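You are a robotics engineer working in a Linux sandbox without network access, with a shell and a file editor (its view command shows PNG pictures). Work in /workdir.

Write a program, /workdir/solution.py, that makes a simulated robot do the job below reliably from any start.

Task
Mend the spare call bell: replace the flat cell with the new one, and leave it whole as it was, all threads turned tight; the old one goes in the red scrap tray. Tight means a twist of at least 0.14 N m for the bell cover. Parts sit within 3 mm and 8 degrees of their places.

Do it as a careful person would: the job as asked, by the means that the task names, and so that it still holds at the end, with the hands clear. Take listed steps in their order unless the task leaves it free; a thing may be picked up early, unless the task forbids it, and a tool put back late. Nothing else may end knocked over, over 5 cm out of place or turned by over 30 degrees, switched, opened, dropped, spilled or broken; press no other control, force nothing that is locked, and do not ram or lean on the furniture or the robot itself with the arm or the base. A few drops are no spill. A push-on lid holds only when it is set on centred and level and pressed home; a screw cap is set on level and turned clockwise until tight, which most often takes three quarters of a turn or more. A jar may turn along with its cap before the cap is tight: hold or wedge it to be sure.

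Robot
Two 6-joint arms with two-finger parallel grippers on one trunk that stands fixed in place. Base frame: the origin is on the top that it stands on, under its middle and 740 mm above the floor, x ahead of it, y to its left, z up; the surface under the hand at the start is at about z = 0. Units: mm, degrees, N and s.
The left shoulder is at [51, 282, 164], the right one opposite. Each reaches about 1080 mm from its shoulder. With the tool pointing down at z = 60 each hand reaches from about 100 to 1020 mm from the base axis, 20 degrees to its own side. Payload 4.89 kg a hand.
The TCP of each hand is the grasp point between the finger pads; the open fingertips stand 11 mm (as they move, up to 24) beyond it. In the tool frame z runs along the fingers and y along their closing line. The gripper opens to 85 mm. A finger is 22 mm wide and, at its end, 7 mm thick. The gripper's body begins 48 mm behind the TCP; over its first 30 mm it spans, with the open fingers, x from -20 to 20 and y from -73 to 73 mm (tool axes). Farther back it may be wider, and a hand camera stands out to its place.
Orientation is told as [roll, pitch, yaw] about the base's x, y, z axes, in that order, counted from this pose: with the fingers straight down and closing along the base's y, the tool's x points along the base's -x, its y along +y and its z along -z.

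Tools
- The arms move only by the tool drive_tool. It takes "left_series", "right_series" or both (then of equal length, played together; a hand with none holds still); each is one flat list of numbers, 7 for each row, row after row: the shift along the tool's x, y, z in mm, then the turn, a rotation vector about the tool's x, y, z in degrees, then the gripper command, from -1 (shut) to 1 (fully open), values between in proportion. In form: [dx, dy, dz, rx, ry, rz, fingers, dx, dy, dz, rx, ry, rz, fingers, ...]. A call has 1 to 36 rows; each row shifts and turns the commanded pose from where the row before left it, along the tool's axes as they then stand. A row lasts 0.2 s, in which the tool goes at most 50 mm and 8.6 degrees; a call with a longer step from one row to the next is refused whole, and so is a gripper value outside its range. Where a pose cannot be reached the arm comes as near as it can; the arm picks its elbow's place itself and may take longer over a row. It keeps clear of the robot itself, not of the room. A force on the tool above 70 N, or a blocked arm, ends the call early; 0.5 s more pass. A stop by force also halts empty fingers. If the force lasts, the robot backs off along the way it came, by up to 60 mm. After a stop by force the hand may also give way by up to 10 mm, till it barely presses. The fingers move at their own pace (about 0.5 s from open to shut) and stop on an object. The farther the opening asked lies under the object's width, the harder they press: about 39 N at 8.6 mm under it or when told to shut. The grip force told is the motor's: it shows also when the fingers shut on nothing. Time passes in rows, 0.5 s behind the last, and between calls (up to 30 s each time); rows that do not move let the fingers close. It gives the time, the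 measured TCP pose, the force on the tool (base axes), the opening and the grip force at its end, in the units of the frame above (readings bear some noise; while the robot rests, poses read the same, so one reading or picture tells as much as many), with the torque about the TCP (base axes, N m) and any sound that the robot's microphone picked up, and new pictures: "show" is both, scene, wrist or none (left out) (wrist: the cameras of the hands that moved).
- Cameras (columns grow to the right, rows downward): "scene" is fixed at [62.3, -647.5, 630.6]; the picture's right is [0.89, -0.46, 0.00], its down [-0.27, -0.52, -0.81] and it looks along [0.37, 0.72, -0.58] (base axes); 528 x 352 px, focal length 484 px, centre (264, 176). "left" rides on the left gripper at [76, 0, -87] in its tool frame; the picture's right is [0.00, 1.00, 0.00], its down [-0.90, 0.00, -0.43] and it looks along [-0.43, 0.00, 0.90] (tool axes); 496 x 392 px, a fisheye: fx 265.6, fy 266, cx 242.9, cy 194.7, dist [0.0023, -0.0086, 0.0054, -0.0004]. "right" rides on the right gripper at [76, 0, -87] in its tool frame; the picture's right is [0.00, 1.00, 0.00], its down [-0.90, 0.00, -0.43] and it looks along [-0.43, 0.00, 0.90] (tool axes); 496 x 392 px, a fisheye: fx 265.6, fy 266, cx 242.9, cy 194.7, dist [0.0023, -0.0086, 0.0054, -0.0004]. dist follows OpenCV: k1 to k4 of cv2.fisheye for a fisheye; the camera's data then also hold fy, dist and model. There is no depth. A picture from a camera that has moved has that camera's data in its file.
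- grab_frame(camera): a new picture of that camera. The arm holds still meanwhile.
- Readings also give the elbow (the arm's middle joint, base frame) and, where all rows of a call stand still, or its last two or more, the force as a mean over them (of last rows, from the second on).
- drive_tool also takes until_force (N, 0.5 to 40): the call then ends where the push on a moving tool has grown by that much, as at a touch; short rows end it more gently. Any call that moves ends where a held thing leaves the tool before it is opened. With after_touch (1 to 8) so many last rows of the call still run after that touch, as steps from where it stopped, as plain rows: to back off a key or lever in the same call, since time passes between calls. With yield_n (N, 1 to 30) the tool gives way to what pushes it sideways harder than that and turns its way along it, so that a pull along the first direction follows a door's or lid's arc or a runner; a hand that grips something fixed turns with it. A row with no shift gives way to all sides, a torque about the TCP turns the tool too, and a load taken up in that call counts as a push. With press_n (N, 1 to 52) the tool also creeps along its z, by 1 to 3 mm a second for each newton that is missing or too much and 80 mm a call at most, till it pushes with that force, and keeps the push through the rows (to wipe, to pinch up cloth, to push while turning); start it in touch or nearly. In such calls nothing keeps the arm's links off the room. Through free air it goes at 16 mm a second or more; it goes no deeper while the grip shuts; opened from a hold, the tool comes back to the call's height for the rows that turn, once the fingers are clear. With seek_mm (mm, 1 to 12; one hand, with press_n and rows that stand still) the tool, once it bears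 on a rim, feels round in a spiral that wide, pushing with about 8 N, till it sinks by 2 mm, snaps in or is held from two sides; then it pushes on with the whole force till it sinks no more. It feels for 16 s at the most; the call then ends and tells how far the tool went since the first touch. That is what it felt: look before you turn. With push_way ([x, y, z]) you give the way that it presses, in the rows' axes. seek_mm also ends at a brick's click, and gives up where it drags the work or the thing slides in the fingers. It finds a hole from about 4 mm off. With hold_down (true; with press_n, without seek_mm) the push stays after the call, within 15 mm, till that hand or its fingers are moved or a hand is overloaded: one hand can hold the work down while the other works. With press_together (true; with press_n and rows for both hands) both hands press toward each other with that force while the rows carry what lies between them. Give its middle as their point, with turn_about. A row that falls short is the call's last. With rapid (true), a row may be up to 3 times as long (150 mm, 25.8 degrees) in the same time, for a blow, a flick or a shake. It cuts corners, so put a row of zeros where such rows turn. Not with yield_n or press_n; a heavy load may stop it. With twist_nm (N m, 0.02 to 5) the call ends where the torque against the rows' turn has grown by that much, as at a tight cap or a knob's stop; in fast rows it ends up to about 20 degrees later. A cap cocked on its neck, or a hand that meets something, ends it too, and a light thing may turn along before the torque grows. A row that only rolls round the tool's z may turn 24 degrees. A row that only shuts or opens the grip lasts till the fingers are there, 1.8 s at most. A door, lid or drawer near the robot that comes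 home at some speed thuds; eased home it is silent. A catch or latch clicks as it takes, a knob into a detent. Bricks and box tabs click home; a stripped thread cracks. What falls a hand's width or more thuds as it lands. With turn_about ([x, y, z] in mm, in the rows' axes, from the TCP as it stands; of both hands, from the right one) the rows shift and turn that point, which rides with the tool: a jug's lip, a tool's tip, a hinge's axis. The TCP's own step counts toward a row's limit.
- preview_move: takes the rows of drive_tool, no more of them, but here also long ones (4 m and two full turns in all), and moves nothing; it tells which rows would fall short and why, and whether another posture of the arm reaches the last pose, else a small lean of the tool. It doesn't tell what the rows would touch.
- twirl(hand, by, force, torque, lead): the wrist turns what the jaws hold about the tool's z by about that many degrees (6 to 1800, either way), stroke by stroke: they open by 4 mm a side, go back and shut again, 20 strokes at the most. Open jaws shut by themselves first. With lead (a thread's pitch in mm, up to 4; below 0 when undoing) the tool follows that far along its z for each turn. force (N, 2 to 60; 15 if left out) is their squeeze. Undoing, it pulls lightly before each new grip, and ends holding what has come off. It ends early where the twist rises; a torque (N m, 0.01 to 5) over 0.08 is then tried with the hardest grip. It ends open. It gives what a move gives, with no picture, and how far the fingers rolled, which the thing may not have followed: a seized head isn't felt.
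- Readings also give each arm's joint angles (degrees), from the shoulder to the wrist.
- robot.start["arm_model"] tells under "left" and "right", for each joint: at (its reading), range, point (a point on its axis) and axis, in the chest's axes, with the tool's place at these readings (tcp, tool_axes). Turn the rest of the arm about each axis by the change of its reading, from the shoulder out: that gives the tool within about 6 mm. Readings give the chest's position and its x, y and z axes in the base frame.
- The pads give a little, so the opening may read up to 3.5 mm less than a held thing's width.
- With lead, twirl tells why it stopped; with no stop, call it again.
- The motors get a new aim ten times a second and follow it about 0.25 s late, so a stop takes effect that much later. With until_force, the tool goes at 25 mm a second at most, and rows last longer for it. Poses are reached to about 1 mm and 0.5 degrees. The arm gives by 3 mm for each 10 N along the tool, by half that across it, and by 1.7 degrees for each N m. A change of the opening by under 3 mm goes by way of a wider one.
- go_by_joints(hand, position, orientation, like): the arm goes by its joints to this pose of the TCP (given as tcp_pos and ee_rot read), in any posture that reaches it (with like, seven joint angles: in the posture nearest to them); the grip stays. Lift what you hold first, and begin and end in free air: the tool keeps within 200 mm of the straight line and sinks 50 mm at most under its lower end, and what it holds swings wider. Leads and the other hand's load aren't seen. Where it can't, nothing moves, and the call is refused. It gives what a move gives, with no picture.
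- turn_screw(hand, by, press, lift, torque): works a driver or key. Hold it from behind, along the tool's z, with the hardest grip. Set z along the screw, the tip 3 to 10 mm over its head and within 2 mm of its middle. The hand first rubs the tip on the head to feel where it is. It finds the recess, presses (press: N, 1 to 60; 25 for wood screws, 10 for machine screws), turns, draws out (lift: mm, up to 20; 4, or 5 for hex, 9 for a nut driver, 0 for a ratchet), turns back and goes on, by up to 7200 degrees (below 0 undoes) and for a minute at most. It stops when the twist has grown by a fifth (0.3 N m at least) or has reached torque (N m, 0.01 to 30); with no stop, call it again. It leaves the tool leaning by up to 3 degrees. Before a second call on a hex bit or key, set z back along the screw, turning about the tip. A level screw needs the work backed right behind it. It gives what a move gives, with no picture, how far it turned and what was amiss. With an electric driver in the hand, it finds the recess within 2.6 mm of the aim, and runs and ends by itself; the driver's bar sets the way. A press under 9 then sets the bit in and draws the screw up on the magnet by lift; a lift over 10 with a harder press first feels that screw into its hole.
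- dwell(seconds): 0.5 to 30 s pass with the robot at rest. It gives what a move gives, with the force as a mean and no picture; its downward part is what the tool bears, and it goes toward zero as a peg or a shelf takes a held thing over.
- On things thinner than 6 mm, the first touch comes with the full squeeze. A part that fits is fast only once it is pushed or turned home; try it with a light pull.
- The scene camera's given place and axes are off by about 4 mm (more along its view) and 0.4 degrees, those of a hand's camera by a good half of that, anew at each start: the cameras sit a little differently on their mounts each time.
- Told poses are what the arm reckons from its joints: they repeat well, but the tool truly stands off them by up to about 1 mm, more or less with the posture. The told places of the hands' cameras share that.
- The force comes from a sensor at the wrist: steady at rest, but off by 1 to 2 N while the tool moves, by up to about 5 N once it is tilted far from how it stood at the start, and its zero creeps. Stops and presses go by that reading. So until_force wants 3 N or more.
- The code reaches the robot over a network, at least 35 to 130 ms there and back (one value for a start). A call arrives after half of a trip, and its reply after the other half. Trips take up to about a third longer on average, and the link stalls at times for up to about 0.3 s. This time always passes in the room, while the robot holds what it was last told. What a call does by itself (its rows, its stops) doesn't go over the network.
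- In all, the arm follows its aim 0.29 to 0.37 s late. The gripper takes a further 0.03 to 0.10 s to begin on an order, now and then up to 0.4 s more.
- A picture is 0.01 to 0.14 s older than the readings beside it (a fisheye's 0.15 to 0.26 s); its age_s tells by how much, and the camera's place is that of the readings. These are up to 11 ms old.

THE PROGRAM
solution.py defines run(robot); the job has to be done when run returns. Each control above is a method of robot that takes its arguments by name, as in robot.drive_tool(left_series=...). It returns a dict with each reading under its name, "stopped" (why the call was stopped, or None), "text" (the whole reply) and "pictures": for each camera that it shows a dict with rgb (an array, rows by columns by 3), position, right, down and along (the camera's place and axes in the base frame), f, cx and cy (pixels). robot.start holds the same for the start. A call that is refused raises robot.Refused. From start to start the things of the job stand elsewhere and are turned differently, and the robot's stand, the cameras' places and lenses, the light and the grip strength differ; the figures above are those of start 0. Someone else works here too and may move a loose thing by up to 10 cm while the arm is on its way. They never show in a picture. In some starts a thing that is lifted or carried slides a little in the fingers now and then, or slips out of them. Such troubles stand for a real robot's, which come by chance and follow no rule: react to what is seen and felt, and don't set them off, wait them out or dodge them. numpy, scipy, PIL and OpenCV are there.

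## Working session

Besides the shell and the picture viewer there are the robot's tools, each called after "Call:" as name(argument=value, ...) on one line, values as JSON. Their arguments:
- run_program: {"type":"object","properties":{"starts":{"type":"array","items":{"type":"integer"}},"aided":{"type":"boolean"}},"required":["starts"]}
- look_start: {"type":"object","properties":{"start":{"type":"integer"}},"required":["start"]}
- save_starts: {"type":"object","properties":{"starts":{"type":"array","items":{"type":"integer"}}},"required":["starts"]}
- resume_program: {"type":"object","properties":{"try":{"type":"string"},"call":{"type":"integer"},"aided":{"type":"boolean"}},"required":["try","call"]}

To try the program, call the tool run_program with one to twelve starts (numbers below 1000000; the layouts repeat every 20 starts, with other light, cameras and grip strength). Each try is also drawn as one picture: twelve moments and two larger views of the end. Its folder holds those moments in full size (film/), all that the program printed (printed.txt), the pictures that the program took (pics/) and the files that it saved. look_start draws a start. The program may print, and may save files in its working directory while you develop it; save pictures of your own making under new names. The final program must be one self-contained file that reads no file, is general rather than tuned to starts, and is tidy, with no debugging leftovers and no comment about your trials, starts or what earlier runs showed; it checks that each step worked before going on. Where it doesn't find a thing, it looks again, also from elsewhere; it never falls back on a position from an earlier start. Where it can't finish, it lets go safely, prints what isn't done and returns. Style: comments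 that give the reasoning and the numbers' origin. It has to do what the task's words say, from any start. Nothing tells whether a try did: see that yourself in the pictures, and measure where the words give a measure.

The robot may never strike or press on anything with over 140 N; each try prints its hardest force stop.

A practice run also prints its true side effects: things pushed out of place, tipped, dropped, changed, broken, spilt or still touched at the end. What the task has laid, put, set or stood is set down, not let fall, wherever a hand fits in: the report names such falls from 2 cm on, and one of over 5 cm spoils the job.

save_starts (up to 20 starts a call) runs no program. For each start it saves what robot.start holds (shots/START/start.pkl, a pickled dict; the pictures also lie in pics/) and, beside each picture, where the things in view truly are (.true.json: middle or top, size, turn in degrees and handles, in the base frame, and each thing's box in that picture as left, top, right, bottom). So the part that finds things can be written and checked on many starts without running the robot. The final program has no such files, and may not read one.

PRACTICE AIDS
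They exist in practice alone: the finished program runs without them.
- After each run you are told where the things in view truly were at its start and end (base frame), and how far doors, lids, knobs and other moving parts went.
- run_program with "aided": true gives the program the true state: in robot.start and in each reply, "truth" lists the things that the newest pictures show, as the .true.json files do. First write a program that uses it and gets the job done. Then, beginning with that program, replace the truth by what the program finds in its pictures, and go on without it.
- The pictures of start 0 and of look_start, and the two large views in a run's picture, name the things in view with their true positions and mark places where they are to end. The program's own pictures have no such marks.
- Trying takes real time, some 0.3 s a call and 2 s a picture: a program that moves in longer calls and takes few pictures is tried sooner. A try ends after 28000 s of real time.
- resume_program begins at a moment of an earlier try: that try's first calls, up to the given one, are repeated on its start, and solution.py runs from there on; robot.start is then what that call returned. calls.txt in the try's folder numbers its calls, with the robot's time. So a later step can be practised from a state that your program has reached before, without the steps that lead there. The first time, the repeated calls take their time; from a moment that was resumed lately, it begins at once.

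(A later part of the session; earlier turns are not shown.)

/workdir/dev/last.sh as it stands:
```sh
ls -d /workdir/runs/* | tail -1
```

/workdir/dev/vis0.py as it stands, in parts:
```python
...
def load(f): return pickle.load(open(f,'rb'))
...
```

```bash
cd /workdir && F=$(sh dev/last.sh); echo $F; cat $F/printed.txt | cut -c1-200
```

```text
/workdir/runs/012_start0
start | t 172.2 [255.7, -10.1, 49.6] [0.2, 44.8, -89.7] F [0.3, 1.2, 0.1] M [-0.2, -0.01, -0.01] w 9.6 26.0 []
grip 12.5 | t 173.3 [255.6, -10.0, 49.3] [0.2, 44.8, -89.7] F [0.5, 1.5, -1.8] M [-0.12, 0.01, 0.01] w 12.0 0.1 []
grip 12.5 | t 174.1 [255.6, -9.9, 49.3] [0.2, 44.8, -89.7] F [-0.1, 1.3, -1.9] M [-0.15, -0.02, -0.01] w 12.0 0.1 []
go [256.2  -9.9  56.2] | t 174.9 [256.0, -9.7, 56.4] [0.2, 44.9, -85.8] F [0.0, 1.1, -0.6] M [-0.14, -0.03, -0.06] w 12.5 0.0 []
go [256.2  -9.9  44.2] | t 177.0 [256.1, -10.0, 48.9] [0.1, 44.9, -85.8] F [-0.3, 0.8, 0.2] M [-0.13, 0.0, 0.02] w 11.5 0.1 ["stopped in row 8 (right hand): the force on the tool changed by as much as
go [256.1 -10.   47.9] | t 177.9 [256.1, -10.0, 48.9] [0.2, 44.9, -85.8] F [-0.3, 1.3, 2.0] M [-0.12, 0.01, 0.0] w 11.5 0.1 []
  psi 4 corner at [255.42948453  -0.41118211  23.73141801]
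grip 8 | t 178.9 [256.3, -9.9, 49.0] [0.3, 45.0, -85.7] F [0.0, 1.1, 2.5] M [-0.05, -0.03, -0.03] w 9.9 7.0 []
   T g4_8 [('flat cell', [256.0, -1.0, 25.0], -89.0, 0), ('bell foot', [256.0, -1.0, 24.0], -90.0, 0)]
   cmd 48.4 | t 180.2 [256.3, -9.9, 49.0] [0.3, 44.9, -85.8] F [0.0, 1.4, -0.8] M [-0.09, -0.03, -0.03] w 9.9 7.9 []
   cmd 48.9 | t 181.5 [256.3, -9.9, 49.0] [0.3, 44.9, -85.8] F [0.3, 1.4, -1.2] M [-0.05, 0.0, -0.01] w 9.9 7.5 []
   cmd 49.4 | t 182.7 [256.2, -9.6, 49.4] [0.2, 44.9, -85.8] F [0.2, 1.0, -3.3] M [-0.07, 0.01, -0.02] w 9.9 6.3 []
   cmd 49.9 | t 183.9 [256.2, -9.6, 49.4] [0.2, 44.9, -85.8] F [0.1, 1.2, -2.9] M [-0.1, 0.01, -0.02] w 9.9 6.5 []
   cmd 50.4 | t 185.2 [256.2, -9.6, 50.0] [0.2, 44.9, -85.8] F [-0.2, 0.9, -3.3] M [-0.05, -0.02, -0.07] w 9.6 5.5 []
   cmd 50.9 | t 186.4 [256.1, -9.7, 51.7] [0.3, 45.0, -85.7] F [-0.5, 1.8, 0.8] M [-0.07, -0.06, -0.08] w 8.3 2.3 []
   cmd 51.4 | t 187.7 [256.1, -9.7, 51.8] [0.2, 44.9, -85.8] F [0.4, 1.1, -0.4] M [-0.04, 0.0, -0.01] w 8.3 1.5 []
   cmd 52.5 | t 188.9 [256.0, -9.9, 52.5] [0.2, 44.9, -85.8] F [0.0, 1.2, -0.9] M [-0.12, -0.01, -0.05] w 7.7 0.1 ['stopped in row 3 (right hand): the held thing left the tool; the commanded pose is n
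   cmd 53.0 | t 190.1 [256.0, -9.8, 52.5] [0.2, 44.9, -85.8] F [0.4, 1.0, -0.7] M [-0.12, 0.01, -0.01] w 7.7 0.1 []
   cmd 53.5 | t 191.4 [256.4, -9.7, 53.6] [0.2, 44.9, -85.8] F [0.7, 1.5, -1.1] M [-0.13, 0.05, 0.04] w 7.7 0.1 []
   cmd 54.0 | t 192.6 [256.5, -9.7, 54.8] [0.2, 44.9, -85.8] F [0.0, 1.2, -1.3] M [-0.08, -0.04, -0.03] w 7.7 0.1 []
   cmd 54.5 | t 193.8 [256.5, -9.7, 54.8] [0.2, 44.9, -85.8] F [0.1, 1.3, -1.3] M [-0.09, -0.01, -0.03] w 7.7 0.2 []
   cmd 55.0 | t 195.1 [256.1, -9.5, 55.7] [0.2, 44.9, -85.8] F [-0.3, 1.2, -1.6] M [-0.04, -0.05, -0.06] w 7.7 0.0 []
   cmd 55.5 | t 196.3 [256.1, -9.6, 55.7] [0.2, 44.9, -85.8] F [0.0, 1.2, -1.4] M [-0.06, -0.03, -0.05] w 7.7 0.0 []
   T u4_8 [('flat cell', [256.0, -1.0, 25.0], -89.0, 0), ('bell foot', [256.0, -1.0, 24.0], -90.0, 0)]
grip 12.5 | t 197.4 [256.1, -9.6, 55.7] [0.2, 44.9, -85.8] F [0.4, 1.0, -1.3] M [-0.05, 0.01, 0.0] w 12.5 0.1 []
go [256.2  -9.9  56.2] | t 198.3 [256.3, -9.8, 56.9] [0.2, 44.9, -85.8] F [-0.1, 1.1, -1.5] M [-0.03, -0.04, -0.04] w 12.5 0.2 []
go [256.2  -9.9  44.2] | t 200.0 [255.8, -10.0, 51.7] [0.2, 44.9, -85.8] F [-0.6, 0.7, -0.9] M [-0.14, -0.06, -0.07] w 12.5 0.1 ["stopped in row 6 (right hand): the force on the tool changed by as muc
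go [255.8 -10.   50.7] | t 200.9 [255.9, -9.6, 51.4] [0.2, 44.9, -85.8] F [-1.9, -0.8, 1.0] M [-0.13, -0.04, -0.06] w 12.0 0.0 []
  psi 4 corner at [ 2.55229485e+02 -1.11821093e-02  2.62314180e+01]
grip 5 | t 201.9 [256.0, -9.7, 52.4] [0.4, 45.2, -85.7] F [-0.8, 1.6, 5.6] M [-0.1, -0.05, -0.07] w 5.6 5.4 []
   T g4_5 [('flat cell', [256.0, -1.0, 25.0], -89.0, 4), ('bell foot', [256.0, -1.0, 24.0], -90.0, 0)]
   cmd 51.2 | t 203.2 [256.1, -9.6, 52.8] [0.3, 45.1, -85.7] F [-0.7, 1.1, 5.7] M [-0.09, -0.03, -0.03] w 4.5 4.0 []
   T u4_5 [('flat cell', [256.0, -1.0, 25.0], -89.0, 4), ('bell foot', [256.0, -1.0, 24.0], -90.0, 0)]
grip 12.5 | t 205.2 [256.4, -9.4, 53.6] [0.3, 45.2, -85.7] F [0.1, 1.3, -1.1] M [-0.11, -0.03, -0.05] w 12.5 0.0 []
go [256.2  -9.9  56.2] | t 206.0 [256.2, -9.6, 55.9] [0.3, 45.2, -85.7] F [-0.2, 1.3, -0.9] M [-0.13, -0.08, -0.06] w 12.5 0.1 []
go [256.2  -9.9  44.2] | t 207.6 [256.2, -10.0, 51.6] [0.3, 45.2, -85.7] F [-0.4, 1.0, -0.5] M [-0.13, -0.03, -0.03] w 12.0 0.2 ["stopped in row 5 (right hand): the force on the tool changed by as muc
go [256.2 -10.   50.6] | t 208.5 [256.1, -9.6, 50.7] [0.3, 45.1, -85.7] F [-2.2, 0.0, 0.1] M [-0.12, 0.01, -0.04] w 12.0 0.2 []
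  psi 4 corner at [ 2.55429485e+02 -1.11821093e-02  2.55314180e+01]
grip 0 | t 209.5 [257.3, -9.8, 53.9] [0.4, 45.5, -85.5] F [-1.0, 1.6, 8.3] M [-0.03, 0.02, 0.01] w 0.0 28.5 []
   T g4_0 [('flat cell', [256.0, -1.0, 25.0], -89.0, 9), ('bell foot', [256.0, -1.0, 24.0], -90.0, 0)]
   cmd 51.1 | t 210.8 [257.3, -9.8, 53.9] [0.4, 45.5, -85.6] F [-1.2, 1.5, 8.1] M [0.02, 0.01, -0.01] w 0.0 28.9 []
   T u4_0 [('flat cell', [256.0, -1.0, 25.0], -89.0, 9), ('bell foot', [256.0, -1.0, 24.0], -90.0, 0)]
grip 12.5 | t 212.3 [257.1, -10.1, 54.2] [0.4, 45.5, -85.5] F [-1.4, 0.7, -0.8] M [-0.15, -0.02, -0.02] w 12.8 0.1 []
go [256.7  -9.8  56.2] | t 213.3 [257.7, -9.9, 56.2] [-0.7, 45.0, -83.7] F [0.0, 0.8, -0.7] M [-0.11, 0.0, -0.01] w 12.8 0.0 []
go [256.7  -9.8  44.2] | t 214.7 [256.7, -9.2, 53.2] [-0.8, 45.0, -83.7] F [-0.6, 1.1, -0.1] M [-0.22, -0.06, 0.0] w 12.8 0.1 ["stopped in row 4 (right hand): the force on the tool changed by as much 
go [256.7  -9.2  52.2] | t 215.6 [256.8, -9.9, 52.9] [-0.8, 45.1, -83.7] F [-2.8, 0.8, 1.6] M [-0.16, -0.08, -0.03] w 12.5 0.1 []
  psi 7 corner at [255.6285635   -0.35941532  27.73141801]
grip 5 | t 216.8 [257.1, -9.3, 52.9] [-0.6, 45.0, -83.6] F [-0.4, 1.8, 1.2] M [-0.12, 0.0, -0.01] w 5.1 1.0 []
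   T g7_5 [('flat cell', [256.0, -1.0, 25.0], -89.0, 9), ('bell foot', [256.0, -1.0, 24.0], -90.0, 0)]
   cmd 52.7 | t 218.1 [257.1, -9.3, 52.9] [-0.6, 45.0, -83.6] F [0.2, 1.8, 1.3] M [-0.1, 0.05, 0.04] w 5.1 1.2 []
   T u7_5 [('flat cell', [256.0, -1.0, 25.0], -89.0, 9), ('bell foot', [256.0, -1.0, 24.0], -90.0, 0)]
```

```bash
cd /workdir; ls; ls dev runs; cat dev/lib0.py; cat dev/e1.py; cat dev/vis0.py; cat dev/mont.py; cat dev/last.sh
```

```text
all_scene.png
dev
m1.png
m2.png
pics
runs
shots
solution.py
start0
dev:
e1.py
last.sh
lib0.py
mont.py
vis0.py

runs:
002_start0
003_start0
004_start0
005_start0
006_start0
007_start0
008_start0
009_start0
010_start0
011_start0
012_start0
import numpy as np, cv2, pickle, time, re
from scipy.spatial.transform import Rotation as Rot
R0 = np.diag([-1.0, 1.0, -1.0])
def rot(rpy): return Rot.from_euler('xyz', rpy, degrees=True).as_matrix() @ R0
def gcmd(w): return float(np.clip(w/42.5-1, -1, 1))
class Bot:
    def __init__(s, robot, g=1.0):
        s.r = robot; s.last = robot.start; s.g = {'left':1.0,'right':g}; s.n=0
        s.cmd={h:s.pose(h) for h in s.g}
    def pose(s, h): return np.array(s.last[h+'_tcp_pos'],float), rot(s.last[h+'_ee_rot'])
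    def sync(s,h): s.cmd[h]=s.pose(h)
    def rows(s, h, way, g=None, step=40., turn=8.):
        p,R = s.cmd[h]; out=[]
        g = s.g[h] if g is None else g
        for (q,Q) in way:
            q=np.array(q,float)
            rv = Rot.from_matrix(R.T@Q).as_rotvec(degrees=True)
            n = int(max(1,np.ceil(np.linalg.norm(q-p)/step),np.ceil(np.linalg.norm(rv)/turn)))
            d=(q-p)/n
            for i in range(n):
                out.append(list(R.T@d)+list(rv/n)+[g])
                R = R@Rot.from_rotvec(rv/n,degrees=True).as_matrix()
            p=q
        return out
    def drive(s,h,rows,**k):
        for i in range(0,len(rows),36):
            part=rows[i:i+36]
            s.last = s.r.drive_tool(**{h+'_series':[float(v) for r in part for v in r]},**k)
            s.g[h]=part[-1][6]
            p,R=s.cmd[h]
            for r in part:
                p=p+R@np.array(r[:3],float); R=R@Rot.from_rotvec(r[3:6],degrees=True).as_matrix()
            s.cmd[h]=(p,R)
            if s.last['stopped'] or 'press_n' in k: s.sync(h)
            if 'out of reach' in s.last['text']: s.say(h,'SHORT'); raise SystemExit
            if s.last['stopped']: break
        return s.last
    def go(s,h,p,R=None,w=None,step=40.,turn=8.,**k):
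        if R is None: R=s.cmd[h][1]
        elif np.shape(R)==(3,): R=rot(R)
        r=s.drive(h,s.rows(h,[(p,R)],None if w is None else gcmd(w),step,turn),**k)
        s.say(h,'go %s'%np.round(p,1))
        return r
    def yaw(s,h):
        q=s.last[h+'_joint angles']; return (q[0]-q[6])*(1 if h=='right' else -1)
    def unwind(s,h,to=0):
        y=s.yaw(h); n=int(abs(y-to)//20)+1
        s.drive(h,[[0,0,0,0,0,(y-to)/n,s.g[h]]]*n); s.say(h,'unwind')
    def grip(s,h,w,n=1):
        r=s.drive(h,[[0]*6+[gcmd(w)]]*n); s.say(h,'grip %s'%w); return r
    def twirl(s,h,**k):
        s.last=s.r.twirl(hand=h,**k); s.sync(h); s.say(h,'twirl %s'%k); s.g[h]=gcmd(s.last[h+'_gripper_width']-(9 if s.last[h+'_grasp_force']>2 else 0))
    def say(s,h,t=''):
        l=s.last
        print(t,'| t',l['clock'],l[h+'_tcp_pos'],l[h+'_ee_rot'],'F',l[h+'_force'],'M',l[h+'_moment'],'w',l[h+'_gripper_width'],l[h+'_grasp_force'], [x for x in l['text'].split('\n') if not x.startswith(('left_','right_','chest','clock','right joints','left joints'))])
    def snap(s,c,name=None,tr=False):
        r=s.r.grab_frame(camera=c); p=r['pictures'][c]
        s.n+=1
        if name:
            d=dict(p); d['reading']={k:v for k,v in s.last.items() if k not in('pictures',)}; d['truth']=r.get('truth')
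            pickle.dump(d,open(name+'.pkl','wb'))
        if tr:
            for t in r.get('truth',[]):
                if t['name'] not in ('bell leaflet','scrap tray','red scrap tray','cell rest'): print('   T',name,t)
        return p
def tilted(yaw,t):
    # lean about the closing line (tool y); t>0 swings the camera up over the work
    return rot([0,t,yaw])
def tipd(w): return float(np.interp(w,[0,12,20,28,35,45,57,65,85],[24.3,24.6,24.5,23.8,23.1,22.1,19.8,17.8,11.1]))
def fine(b,h,p,R,n=2):
    p=np.array(p,float)
    for i in range(n):
        q,Q=b.pose(h); e=p-q
        if np.abs(e).max()<0.25: break
        b.go(h,b.cmd[h][0]+e*0.8)
def tr(b,h,name,names=('flat cell','bell foot')):
    r=b.r.grab_frame(camera=h)
    d=dict(r['pictures'][h]); d['reading']={k:v for k,v in b.last.items() if k!='pictures'}; d['truth']=r['truth']; pickle.dump(d,open(name+'.pkl','wb'))
    print('   T',name,[(t['name'],t['centre'],t['yaw'],t['tilt']) for t in r['truth'] if t['name'] in names])
    return {t['name']:t for t in r['truth']}
def run(robot):
    b=Bot(robot,gcmd(5))
    h='right'; l='left'
    b.g[l]=gcmd(36)
    b.say(h,'start')
    b.grip(h,12.5)
    w=12.5
    for psi,sq in ((4,8),(4,5),(4,0),(7,5)):
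        R=tilted(-90+psi,45)
        c=R@np.array([-11,0,tipd(w)])
        b.grip(h,w)
        b.go(h,np.array([255.5,-0.3,31])-c,R)
        b.go(h,b.cmd[h][0]-[0,0,12],R,step=1.5,until_force=4)
        b.go(h,b.cmd[h][0]-[0,0,1])
        print('  psi',psi,'corner at',b.pose(h)[0]+c)
        b.grip(h,sq)
        tr(b,h,'g%d_%d'%(psi,sq))
        for i in range(14):
            b.drive(h,b.rows(h,[(b.cmd[h][0]+[0,0,0.5],b.cmd[h][1])])+[[0]*6+[b.g[h]]]*2); b.say(h,'   cmd %.1f'%b.cmd[h][0][2])
            if b.last['right_gripper_width']<7: break
        T=tr(b,h,'u%d_%d'%(psi,sq))
        if T['flat cell']['centre'][2]>27: break
import numpy as np, cv2, pickle
def load(f): return pickle.load(open(f,'rb'))
def project(pic,P):
    d=np.asarray(P,float)-pic['position']
    x,y,z=d@np.asarray(pic['right']),d@np.asarray(pic['down']),d@np.asarray(pic['along'])
    if pic.get('model')=='fisheye':
        r=np.hypot(x,y); t=np.arctan2(r,z); k=pic['dist']
        s=t*(1+k[0]*t**2+k[1]*t**4+k[2]*t**6+k[3]*t**8)/np.maximum(r,1e-9)
    else: s=1/z
    return np.stack([pic['cx']+pic['f']*x*s,pic['cy']+pic.get('fy',pic['f'])*y*s],-1)
def rect(pic,c,z,half,res,grid=10):
    # rows: +x down, cols: +y right
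    a=np.arange(-half,half+1e-6,res)
    X,Y=np.meshgrid(c[0]+a,c[1]+a,indexing='ij')
    uv=project(pic,np.stack([X,Y,np.full_like(X,z)],-1)).astype(np.float32)
    im=cv2.remap(pic['rgb'],uv[...,0],uv[...,1],cv2.INTER_CUBIC)[...,::-1]
    im=(255*np.clip(im/200.,0,1)**0.55).astype(np.uint8).copy()
    if grid:
        for gx in np.arange(-(half//grid)*grid,half+1,grid):
            for gy in np.arange(-(half//grid)*grid,half+1,grid):
                cv2.drawMarker(im,(int((gy+half)/res),int((gx+half)/res)),(0,255,255),0,5 if gx or gy else 15,1)
    return im
import sys,pickle,cv2,numpy as np
# mont.py out scale cols files...
out=sys.argv[1]; sc=float(sys.argv[2]); cols=int(sys.argv[3]); ims=[]
for f in sys.argv[4:]:
    if f.endswith('.pkl'): im=pickle.load(open(f,'rb'))['rgb'][...,::-1]
    else: im=cv2.imread(f)
    im=(255*(im/255.)**0.7).astype(np.uint8)
    im=cv2.resize(im,None,fx=sc,fy=sc,interpolation=cv2.INTER_CUBIC)
    cv2.putText(im,'/'.join(f.split('/')[-2:]),(3,14),0,0.5,(0,255,255),1)
    ims.append(im)
H=max(i.shape[0] for i in ims); W=max(i.shape[1] for i in ims)
rows=-(-len(ims)//cols); M=np.zeros((rows*H,cols*W,3),np.uint8)
for k,i in enumerate(ims): M[k//cols*H:k//cols*H+i.shape[0],k%cols*W:k%cols*W+i.shape[1]]=i
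cv2.imwrite(out,M)
ls -d /workdir/runs/* | tail -1
```

```bash
cd /workdir; ls runs/002_start0 runs/007_start0 runs/011_start0 runs/012_start0; cat runs/012_start0/printed.txt | cut -c1-330 | head -80; tail -30 runs/011_start0/calls.txt
```

```text
runs/002_start0:
a1.pkl
a2.pkl
a3.pkl
a4.pkl
a5.pkl
a6.pkl
calls.txt
film
film.png
l0.pkl
l1.pkl
l2.pkl
l3.pkl
l4.pkl
l5.pkl
l6.pkl
pics
printed.txt
solution.py

runs/007_start0:
b0.pkl
b1.pkl
b2.pkl
b3.pkl
b4.pkl
c0.pkl
c1.pkl
c2.pkl
c3.pkl
calls.txt
film
film.png
pics
printed.txt
solution.py

runs/011_start0:
calls.txt
film
film.png
l1.pkl
l2.pkl
l3.pkl
l4.pkl
pics
printed.txt
s1.pkl
s2.pkl
solution.py
t1.pkl
t2.pkl
t3.pkl
t4.pkl

runs/012_start0:
calls.txt
film
film.png
g4_0.pkl
g4_5.pkl
g4_8.pkl
g7_5.pkl
pics
printed.txt
solution.py
u4_0.pkl
u4_5.pkl
u4_8.pkl
u7_5.pkl
start | t 172.2 [255.7, -10.1, 49.6] [0.2, 44.8, -89.7] F [0.3, 1.2, 0.1] M [-0.2, -0.01, -0.01] w 9.6 26.0 []
grip 12.5 | t 173.3 [255.6, -10.0, 49.3] [0.2, 44.8, -89.7] F [0.5, 1.5, -1.8] M [-0.12, 0.01, 0.01] w 12.0 0.1 []
grip 12.5 | t 174.1 [255.6, -9.9, 49.3] [0.2, 44.8, -89.7] F [-0.1, 1.3, -1.9] M [-0.15, -0.02, -0.01] w 12.0 0.1 []
go [256.2  -9.9  56.2] | t 174.9 [256.0, -9.7, 56.4] [0.2, 44.9, -85.8] F [0.0, 1.1, -0.6] M [-0.14, -0.03, -0.06] w 12.5 0.0 []
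go [256.2  -9.9  44.2] | t 177.0 [256.1, -10.0, 48.9] [0.1, 44.9, -85.8] F [-0.3, 0.8, 0.2] M [-0.13, 0.0, 0.02] w 11.5 0.1 ["stopped in row 8 (right hand): the force on the tool changed by as much as was asked (hand on the other arm); the commanded pose now lies on the row's line, as far along as the tool got"]
go [256.1 -10.   47.9] | t 177.9 [256.1, -10.0, 48.9] [0.2, 44.9, -85.8] F [-0.3, 1.3, 2.0] M [-0.12, 0.01, 0.0] w 11.5 0.1 []
  psi 4 corner at [255.42948453  -0.41118211  23.73141801]
grip 8 | t 178.9 [256.3, -9.9, 49.0] [0.3, 45.0, -85.7] F [0.0, 1.1, 2.5] M [-0.05, -0.03, -0.03] w 9.9 7.0 []
   T g4_8 [('flat cell', [256.0, -1.0, 25.0], -89.0, 0), ('bell foot', [256.0, -1.0, 24.0], -90.0, 0)]
   cmd 48.4 | t 180.2 [256.3, -9.9, 49.0] [0.3, 44.9, -85.8] F [0.0, 1.4, -0.8] M [-0.09, -0.03, -0.03] w 9.9 7.9 []
   cmd 48.9 | t 181.5 [256.3, -9.9, 49.0] [0.3, 44.9, -85.8] F [0.3, 1.4, -1.2] M [-0.05, 0.0, -0.01] w 9.9 7.5 []
   cmd 49.4 | t 182.7 [256.2, -9.6, 49.4] [0.2, 44.9, -85.8] F [0.2, 1.0, -3.3] M [-0.07, 0.01, -0.02] w 9.9 6.3 []
   cmd 49.9 | t 183.9 [256.2, -9.6, 49.4] [0.2, 44.9, -85.8] F [0.1, 1.2, -2.9] M [-0.1, 0.01, -0.02] w 9.9 6.5 []
   cmd 50.4 | t 185.2 [256.2, -9.6, 50.0] [0.2, 44.9, -85.8] F [-0.2, 0.9, -3.3] M [-0.05, -0.02, -0.07] w 9.6 5.5 []
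   cmd 50.9 | t 186.4 [256.1, -9.7, 51.7] [0.3, 45.0, -85.7] F [-0.5, 1.8, 0.8] M [-0.07, -0.06, -0.08] w 8.3 2.3 []
   cmd 51.4 | t 187.7 [256.1, -9.7, 51.8] [0.2, 44.9, -85.8] F [0.4, 1.1, -0.4] M [-0.04, 0.0, -0.01] w 8.3 1.5 []
   cmd 52.5 | t 188.9 [256.0, -9.9, 52.5] [0.2, 44.9, -85.8] F [0.0, 1.2, -0.9] M [-0.12, -0.01, -0.05] w 7.7 0.1 ['stopped in row 3 (right hand): the held thing left the tool; the commanded pose is now the measured one']
   cmd 53.0 | t 190.1 [256.0, -9.8, 52.5] [0.2, 44.9, -85.8] F [0.4, 1.0, -0.7] M [-0.12, 0.01, -0.01] w 7.7 0.1 []
   cmd 53.5 | t 191.4 [256.4, -9.7, 53.6] [0.2, 44.9, -85.8] F [0.7, 1.5, -1.1] M [-0.13, 0.05, 0.04] w 7.7 0.1 []
   cmd 54.0 | t 192.6 [256.5, -9.7, 54.8] [0.2, 44.9, -85.8] F [0.0, 1.2, -1.3] M [-0.08, -0.04, -0.03] w 7.7 0.1 []
   cmd 54.5 | t 193.8 [256.5, -9.7, 54.8] [0.2, 44.9, -85.8] F [0.1, 1.3, -1.3] M [-0.09, -0.01, -0.03] w 7.7 0.2 []
   cmd 55.0 | t 195.1 [256.1, -9.5, 55.7] [0.2, 44.9, -85.8] F [-0.3, 1.2, -1.6] M [-0.04, -0.05, -0.06] w 7.7 0.0 []
   cmd 55.5 | t 196.3 [256.1, -9.6, 55.7] [0.2, 44.9, -85.8] F [0.0, 1.2, -1.4] M [-0.06, -0.03, -0.05] w 7.7 0.0 []
   T u4_8 [('flat cell', [256.0, -1.0, 25.0], -89.0, 0), ('bell foot', [256.0, -1.0, 24.0], -90.0, 0)]
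grip 12.5 | t 197.4 [256.1, -9.6, 55.7] [0.2, 44.9, -85.8] F [0.4, 1.0, -1.3] M [-0.05, 0.01, 0.0] w 12.5 0.1 []
go [256.2  -9.9  56.2] | t 198.3 [256.3, -9.8, 56.9] [0.2, 44.9, -85.8] F [-0.1, 1.1, -1.5] M [-0.03, -0.04, -0.04] w 12.5 0.2 []
go [256.2  -9.9  44.2] | t 200.0 [255.8, -10.0, 51.7] [0.2, 44.9, -85.8] F [-0.6, 0.7, -0.9] M [-0.14, -0.06, -0.07] w 12.5 0.1 ["stopped in row 6 (right hand): the force on the tool changed by as much as was asked (hand on the other arm); the commanded pose now lies on the row's line, as far along as the tool got"]
go [255.8 -10.   50.7] | t 200.9 [255.9, -9.6, 51.4] [0.2, 44.9, -85.8] F [-1.9, -0.8, 1.0] M [-0.13, -0.04, -0.06] w 12.0 0.0 []
  psi 4 corner at [ 2.55229485e+02 -1.11821093e-02  2.62314180e+01]
grip 5 | t 201.9 [256.0, -9.7, 52.4] [0.4, 45.2, -85.7] F [-0.8, 1.6, 5.6] M [-0.1, -0.05, -0.07] w 5.6 5.4 []
   T g4_5 [('flat cell', [256.0, -1.0, 25.0], -89.0, 4), ('bell foot', [256.0, -1.0, 24.0], -90.0, 0)]
   cmd 51.2 | t 203.2 [256.1, -9.6, 52.8] [0.3, 45.1, -85.7] F [-0.7, 1.1, 5.7] M [-0.09, -0.03, -0.03] w 4.5 4.0 []
   T u4_5 [('flat cell', [256.0, -1.0, 25.0], -89.0, 4), ('bell foot', [256.0, -1.0, 24.0], -90.0, 0)]
grip 12.5 | t 205.2 [256.4, -9.4, 53.6] [0.3, 45.2, -85.7] F [0.1, 1.3, -1.1] M [-0.11, -0.03, -0.05] w 12.5 0.0 []
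go [256.2  -9.9  56.2] | t 206.0 [256.2, -9.6, 55.9] [0.3, 45.2, -85.7] F [-0.2, 1.3, -0.9] M [-0.13, -0.08, -0.06] w 12.5 0.1 []
go [256.2  -9.9  44.2] | t 207.6 [256.2, -10.0, 51.6] [0.3, 45.2, -85.7] F [-0.4, 1.0, -0.5] M [-0.13, -0.03, -0.03] w 12.0 0.2 ["stopped in row 5 (right hand): the force on the tool changed by as much as was asked (hand on the other arm); the commanded pose now lies on the row's line, as far along as the tool got"]
go [256.2 -10.   50.6] | t 208.5 [256.1, -9.6, 50.7] [0.3, 45.1, -85.7] F [-2.2, 0.0, 0.1] M [-0.12, 0.01, -0.04] w 12.0 0.2 []
  psi 4 corner at [ 2.55429485e+02 -1.11821093e-02  2.55314180e+01]
grip 0 | t 209.5 [257.3, -9.8, 53.9] [0.4, 45.5, -85.5] F [-1.0, 1.6, 8.3] M [-0.03, 0.02, 0.01] w 0.0 28.5 []
   T g4_0 [('flat cell', [256.0, -1.0, 25.0], -89.0, 9), ('bell foot', [256.0, -1.0, 24.0], -90.0, 0)]
   cmd 51.1 | t 210.8 [257.3, -9.8, 53.9] [0.4, 45.5, -85.6] F [-1.2, 1.5, 8.1] M [0.02, 0.01, -0.01] w 0.0 28.9 []
   T u4_0 [('flat cell', [256.0, -1.0, 25.0], -89.0, 9), ('bell foot', [256.0, -1.0, 24.0], -90.0, 0)]
grip 12.5 | t 212.3 [257.1, -10.1, 54.2] [0.4, 45.5, -85.5] F [-1.4, 0.7, -0.8] M [-0.15, -0.02, -0.02] w 12.8 0.1 []
go [256.7  -9.8  56.2] | t 213.3 [257.7, -9.9, 56.2] [-0.7, 45.0, -83.7] F [0.0, 0.8, -0.7] M [-0.11, 0.0, -0.01] w 12.8 0.0 []
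go [256.7  -9.8  44.2] | t 214.7 [256.7, -9.2, 53.2] [-0.8, 45.0, -83.7] F [-0.6, 1.1, -0.1] M [-0.22, -0.06, 0.0] w 12.8 0.1 ["stopped in row 4 (right hand): the force on the tool changed by as much as was asked (hand on the other arm); the commanded pose now lies on the row's line, as far along as the tool got"]
go [256.7  -9.2  52.2] | t 215.6 [256.8, -9.9, 52.9] [-0.8, 45.1, -83.7] F [-2.8, 0.8, 1.6] M [-0.16, -0.08, -0.03] w 12.5 0.1 []
  psi 7 corner at [255.6285635   -0.35941532  27.73141801]
grip 5 | t 216.8 [257.1, -9.3, 52.9] [-0.6, 45.0, -83.6] F [-0.4, 1.8, 1.2] M [-0.12, 0.0, -0.01] w 5.1 1.0 []
   T g7_5 [('flat cell', [256.0, -1.0, 25.0], -89.0, 9), ('bell foot', [256.0, -1.0, 24.0], -90.0, 0)]
   cmd 52.7 | t 218.1 [257.1, -9.3, 52.9] [-0.6, 45.0, -83.6] F [0.2, 1.8, 1.3] M [-0.1, 0.05, 0.04] w 5.1 1.2 []
   T u7_5 [('flat cell', [256.0, -1.0, 25.0], -89.0, 9), ('bell foot', [256.0, -1.0, 24.0], -90.0, 0)]
78 156.8 s drive_tool
79 157.7 s drive_tool
80 159.4 s drive_tool
81 160.4 s drive_tool
82 160.5 s grab_frame
83 163.5 s drive_tool
84 165.2 s drive_tool
85 166.4 s drive_tool
86 166.4 s grab_frame
87 166.5 s grab_frame
88 166.6 s preview_move
89 168.2 s drive_tool
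90 170.8 s drive_tool
91 170.8 s grab_frame
92 170.9 s grab_frame
93 171.0 s grab_frame
94 172.2 s drive_tool
95 173.1 s drive_tool
96 173.9 s drive_tool
97 174.8 s drive_tool
98 175.6 s drive_tool
99 176.4 s drive_tool
100 177.5 s drive_tool
101 178.3 s drive_tool
102 179.2 s drive_tool
103 179.2 s grab_frame
104 179.3 s grab_frame
105 181.4 s drive_tool
106 181.4 s grab_frame
107 181.5 s grab_frame
```

View /workdir/start0/pics/000_scene.png

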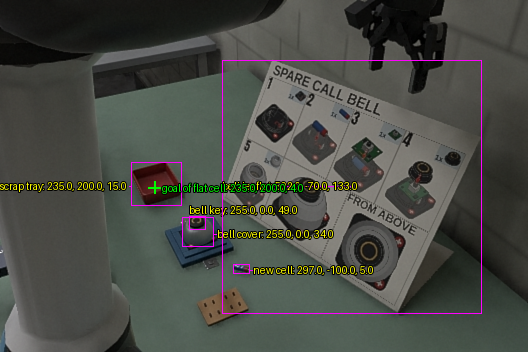

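```bash
cd /workdir; python3 dev/mont.py m1.png 1.5 2 runs/007_start0/c0.pkl runs/007_start0/c1.pkl runs/007_start0/c2.pkl runs/007_start0/c3.pkl; python3 dev/mont.py m2.png 1.5 2 runs/002_start0/l1.pkl runs/002_start0/l2.pkl runs/002_start0/l3.pkl runs/002_start0/l4.pkl; cat shots/0/*/000_scene.true.json 2>/dev/null | head -50; ls shots/0 shots/0/*
```

```text
{"time_s": 0.0, "things": [{"name": "bell key", "centre": [255.0, 0.0, 49.0], "size": [35.0, 33.0, 14.0], "yaw": -90.0, "tilt": 0, "foot_top_z": [42.0, 56.0], "box": [189, 216, 205, 229]}, {"name": "new cell", "centre": [297.0, -100.0, 5.0], "size": [28.0, 10.0, 10.0], "yaw": -45.0, "tilt": 0, "foot_top_z": [0.0, 10.0], "box": [233, 264, 249, 273]}, {"name": "bell cover", "centre": [255.0, 0.0, 34.0], "size": [57.0, 57.0, 28.0], "yaw": -90.0, "tilt": 0, "foot_top_z": [20.0, 48.0], "box": [182, 217, 213, 246]}, {"name": "red scrap tray", "top": [235.0, 200.0, 4.0], "size": [88.0, 68.0], "yaw": -90.0}, {"name": "bell leaflet", "centre": [502.0, -70.0, 133.0], "size": [420.0, 193.0, 265.0], "yaw": -71.0, "tilt": 0, "foot_top_z": [0.0, 265.0], "box": [222, 60, 481, 313]}, {"name": "scrap tray", "centre": [235.0, 200.0, 15.0], "size": [100.0, 80.0, 30.0], "yaw": -90.0, "tilt": 0, "foot_top_z": [0.0, 30.0], "box": [131, 162, 181, 205]}]}shots/0/start.pkl

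shots/0:
pics
start.pkl

shots/0/pics:
000_left.json
000_left.png
000_left.true.json
000_right.json
000_right.png
000_right.true.json
000_scene.json
000_scene.png
000_scene.true.json
```

View /workdir/m1.png

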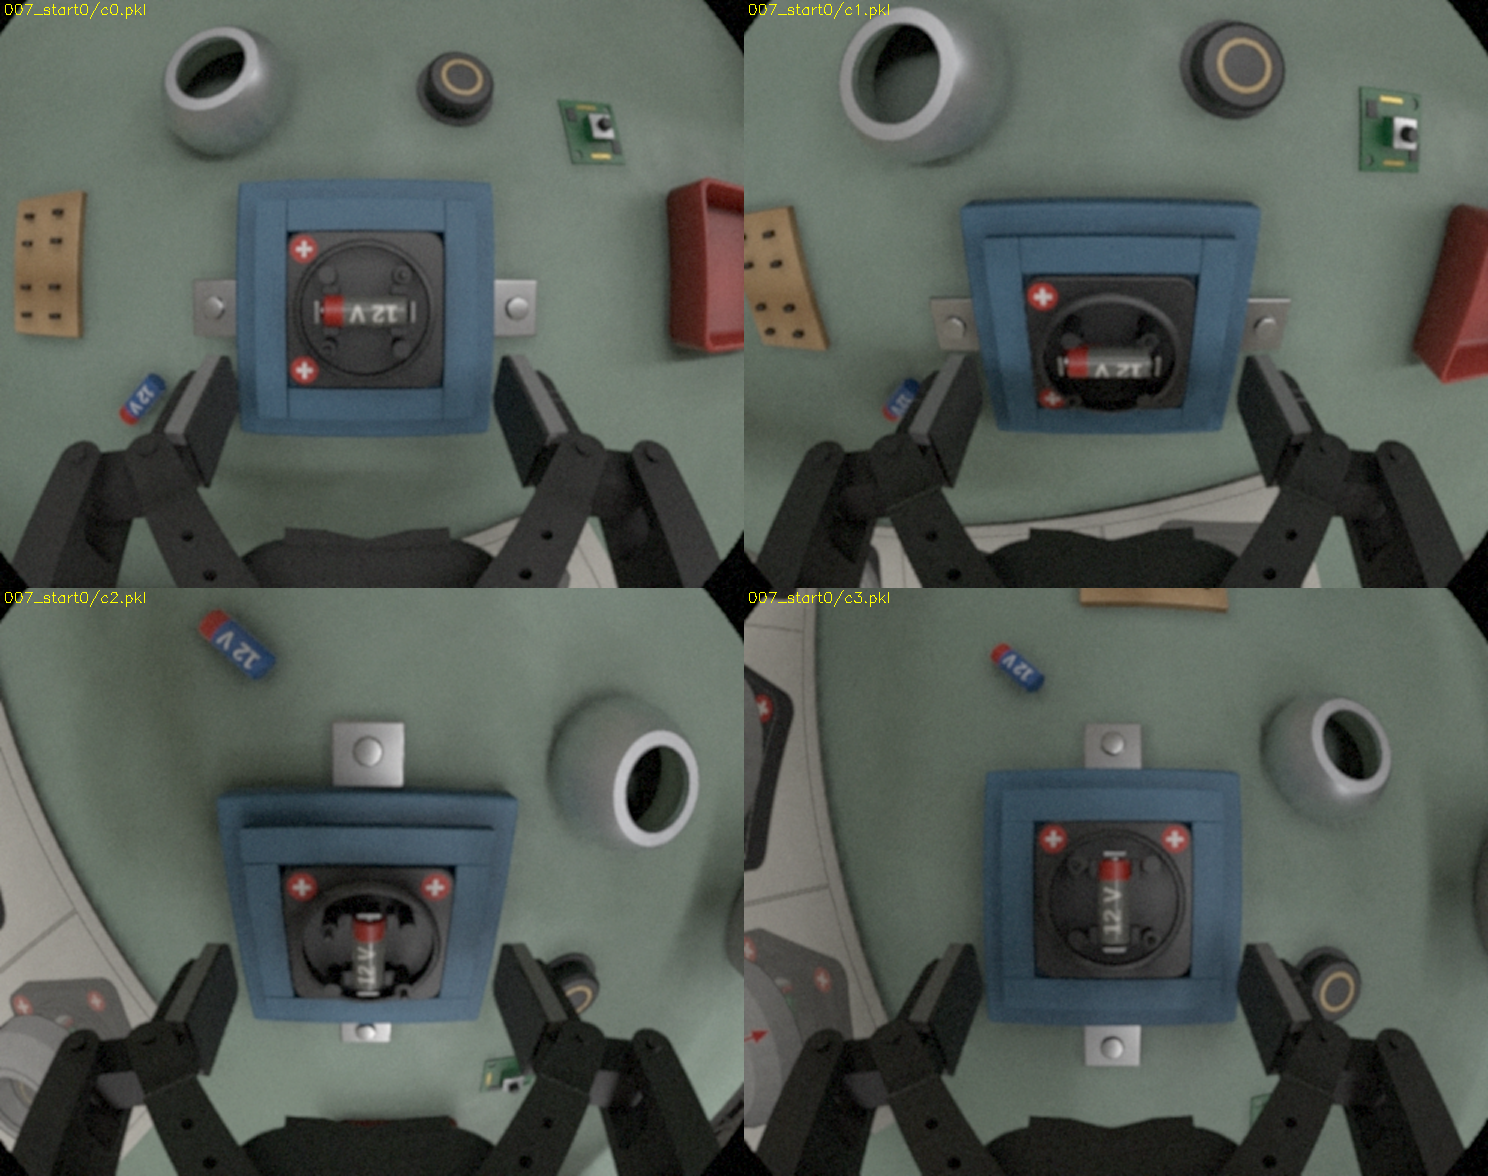

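View /workdir/m2.png

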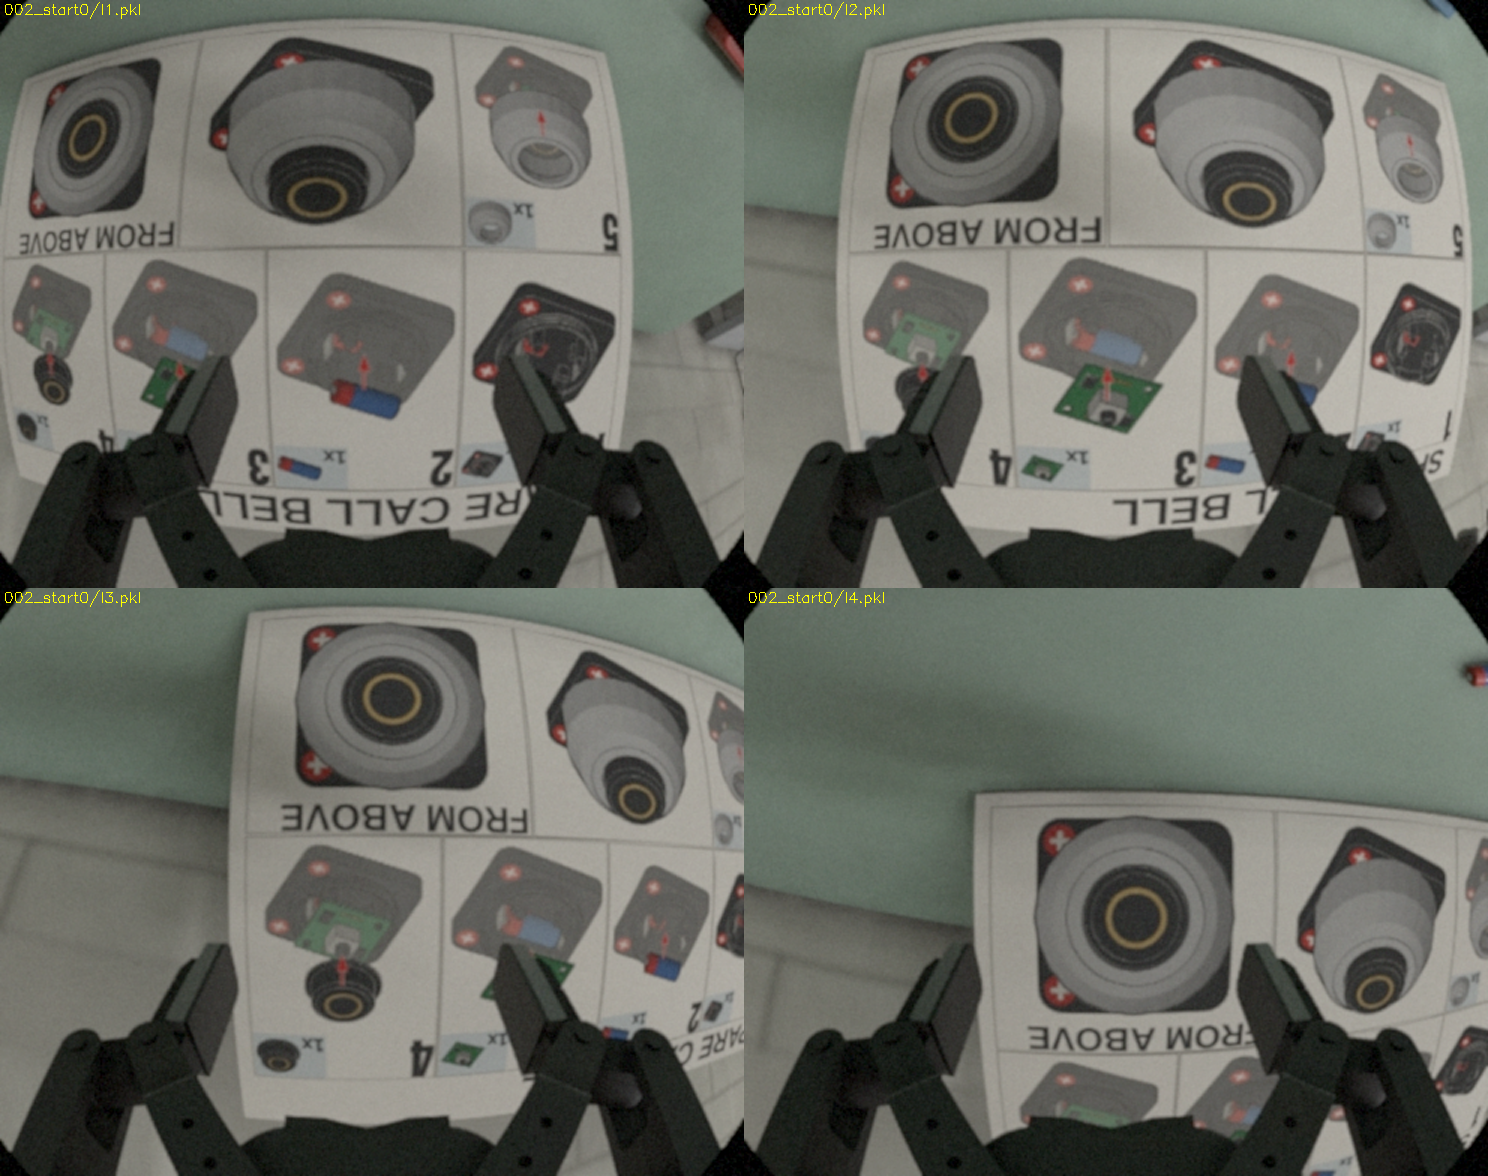

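```bash
cd /workdir; cat > /tmp/z.py <<'E'
import sys; sys.path.insert(0,'dev')
from vis0 import *
def crop(f,box,s):
    im=load(f)['rgb'][box[1]:box[3],box[0]:box[2],::-1]
    im=(255*np.clip(im/200.,0,1)**0.6).astype(np.uint8)
    return cv2.resize(im,(s,s),interpolation=cv2.INTER_CUBIC)
a=crop('runs/002_start0/l1.pkl',(180,175,310,305),700)[::-1,::-1]
b=crop('runs/007_start0/c0.pkl',(185,150,300,265),700)
c=crop('runs/007_start0/c1.pkl',(185,175,300,290),700)
d=crop('runs/007_start0/c2.pkl',(188,175,303,290),700)
cv2.imwrite('m1.png',np.vstack([np.hstack([a,b]),np.hstack([c,d])]))
E
python3 /tmp/z.py; python3 dev/mont.py m2.png 1.5 2 runs/002_start0/l0.pkl runs/002_start0/l5.pkl runs/002_start0/l6.pkl runs/011_start0/s1.pkl
```

```text
(no output)
```

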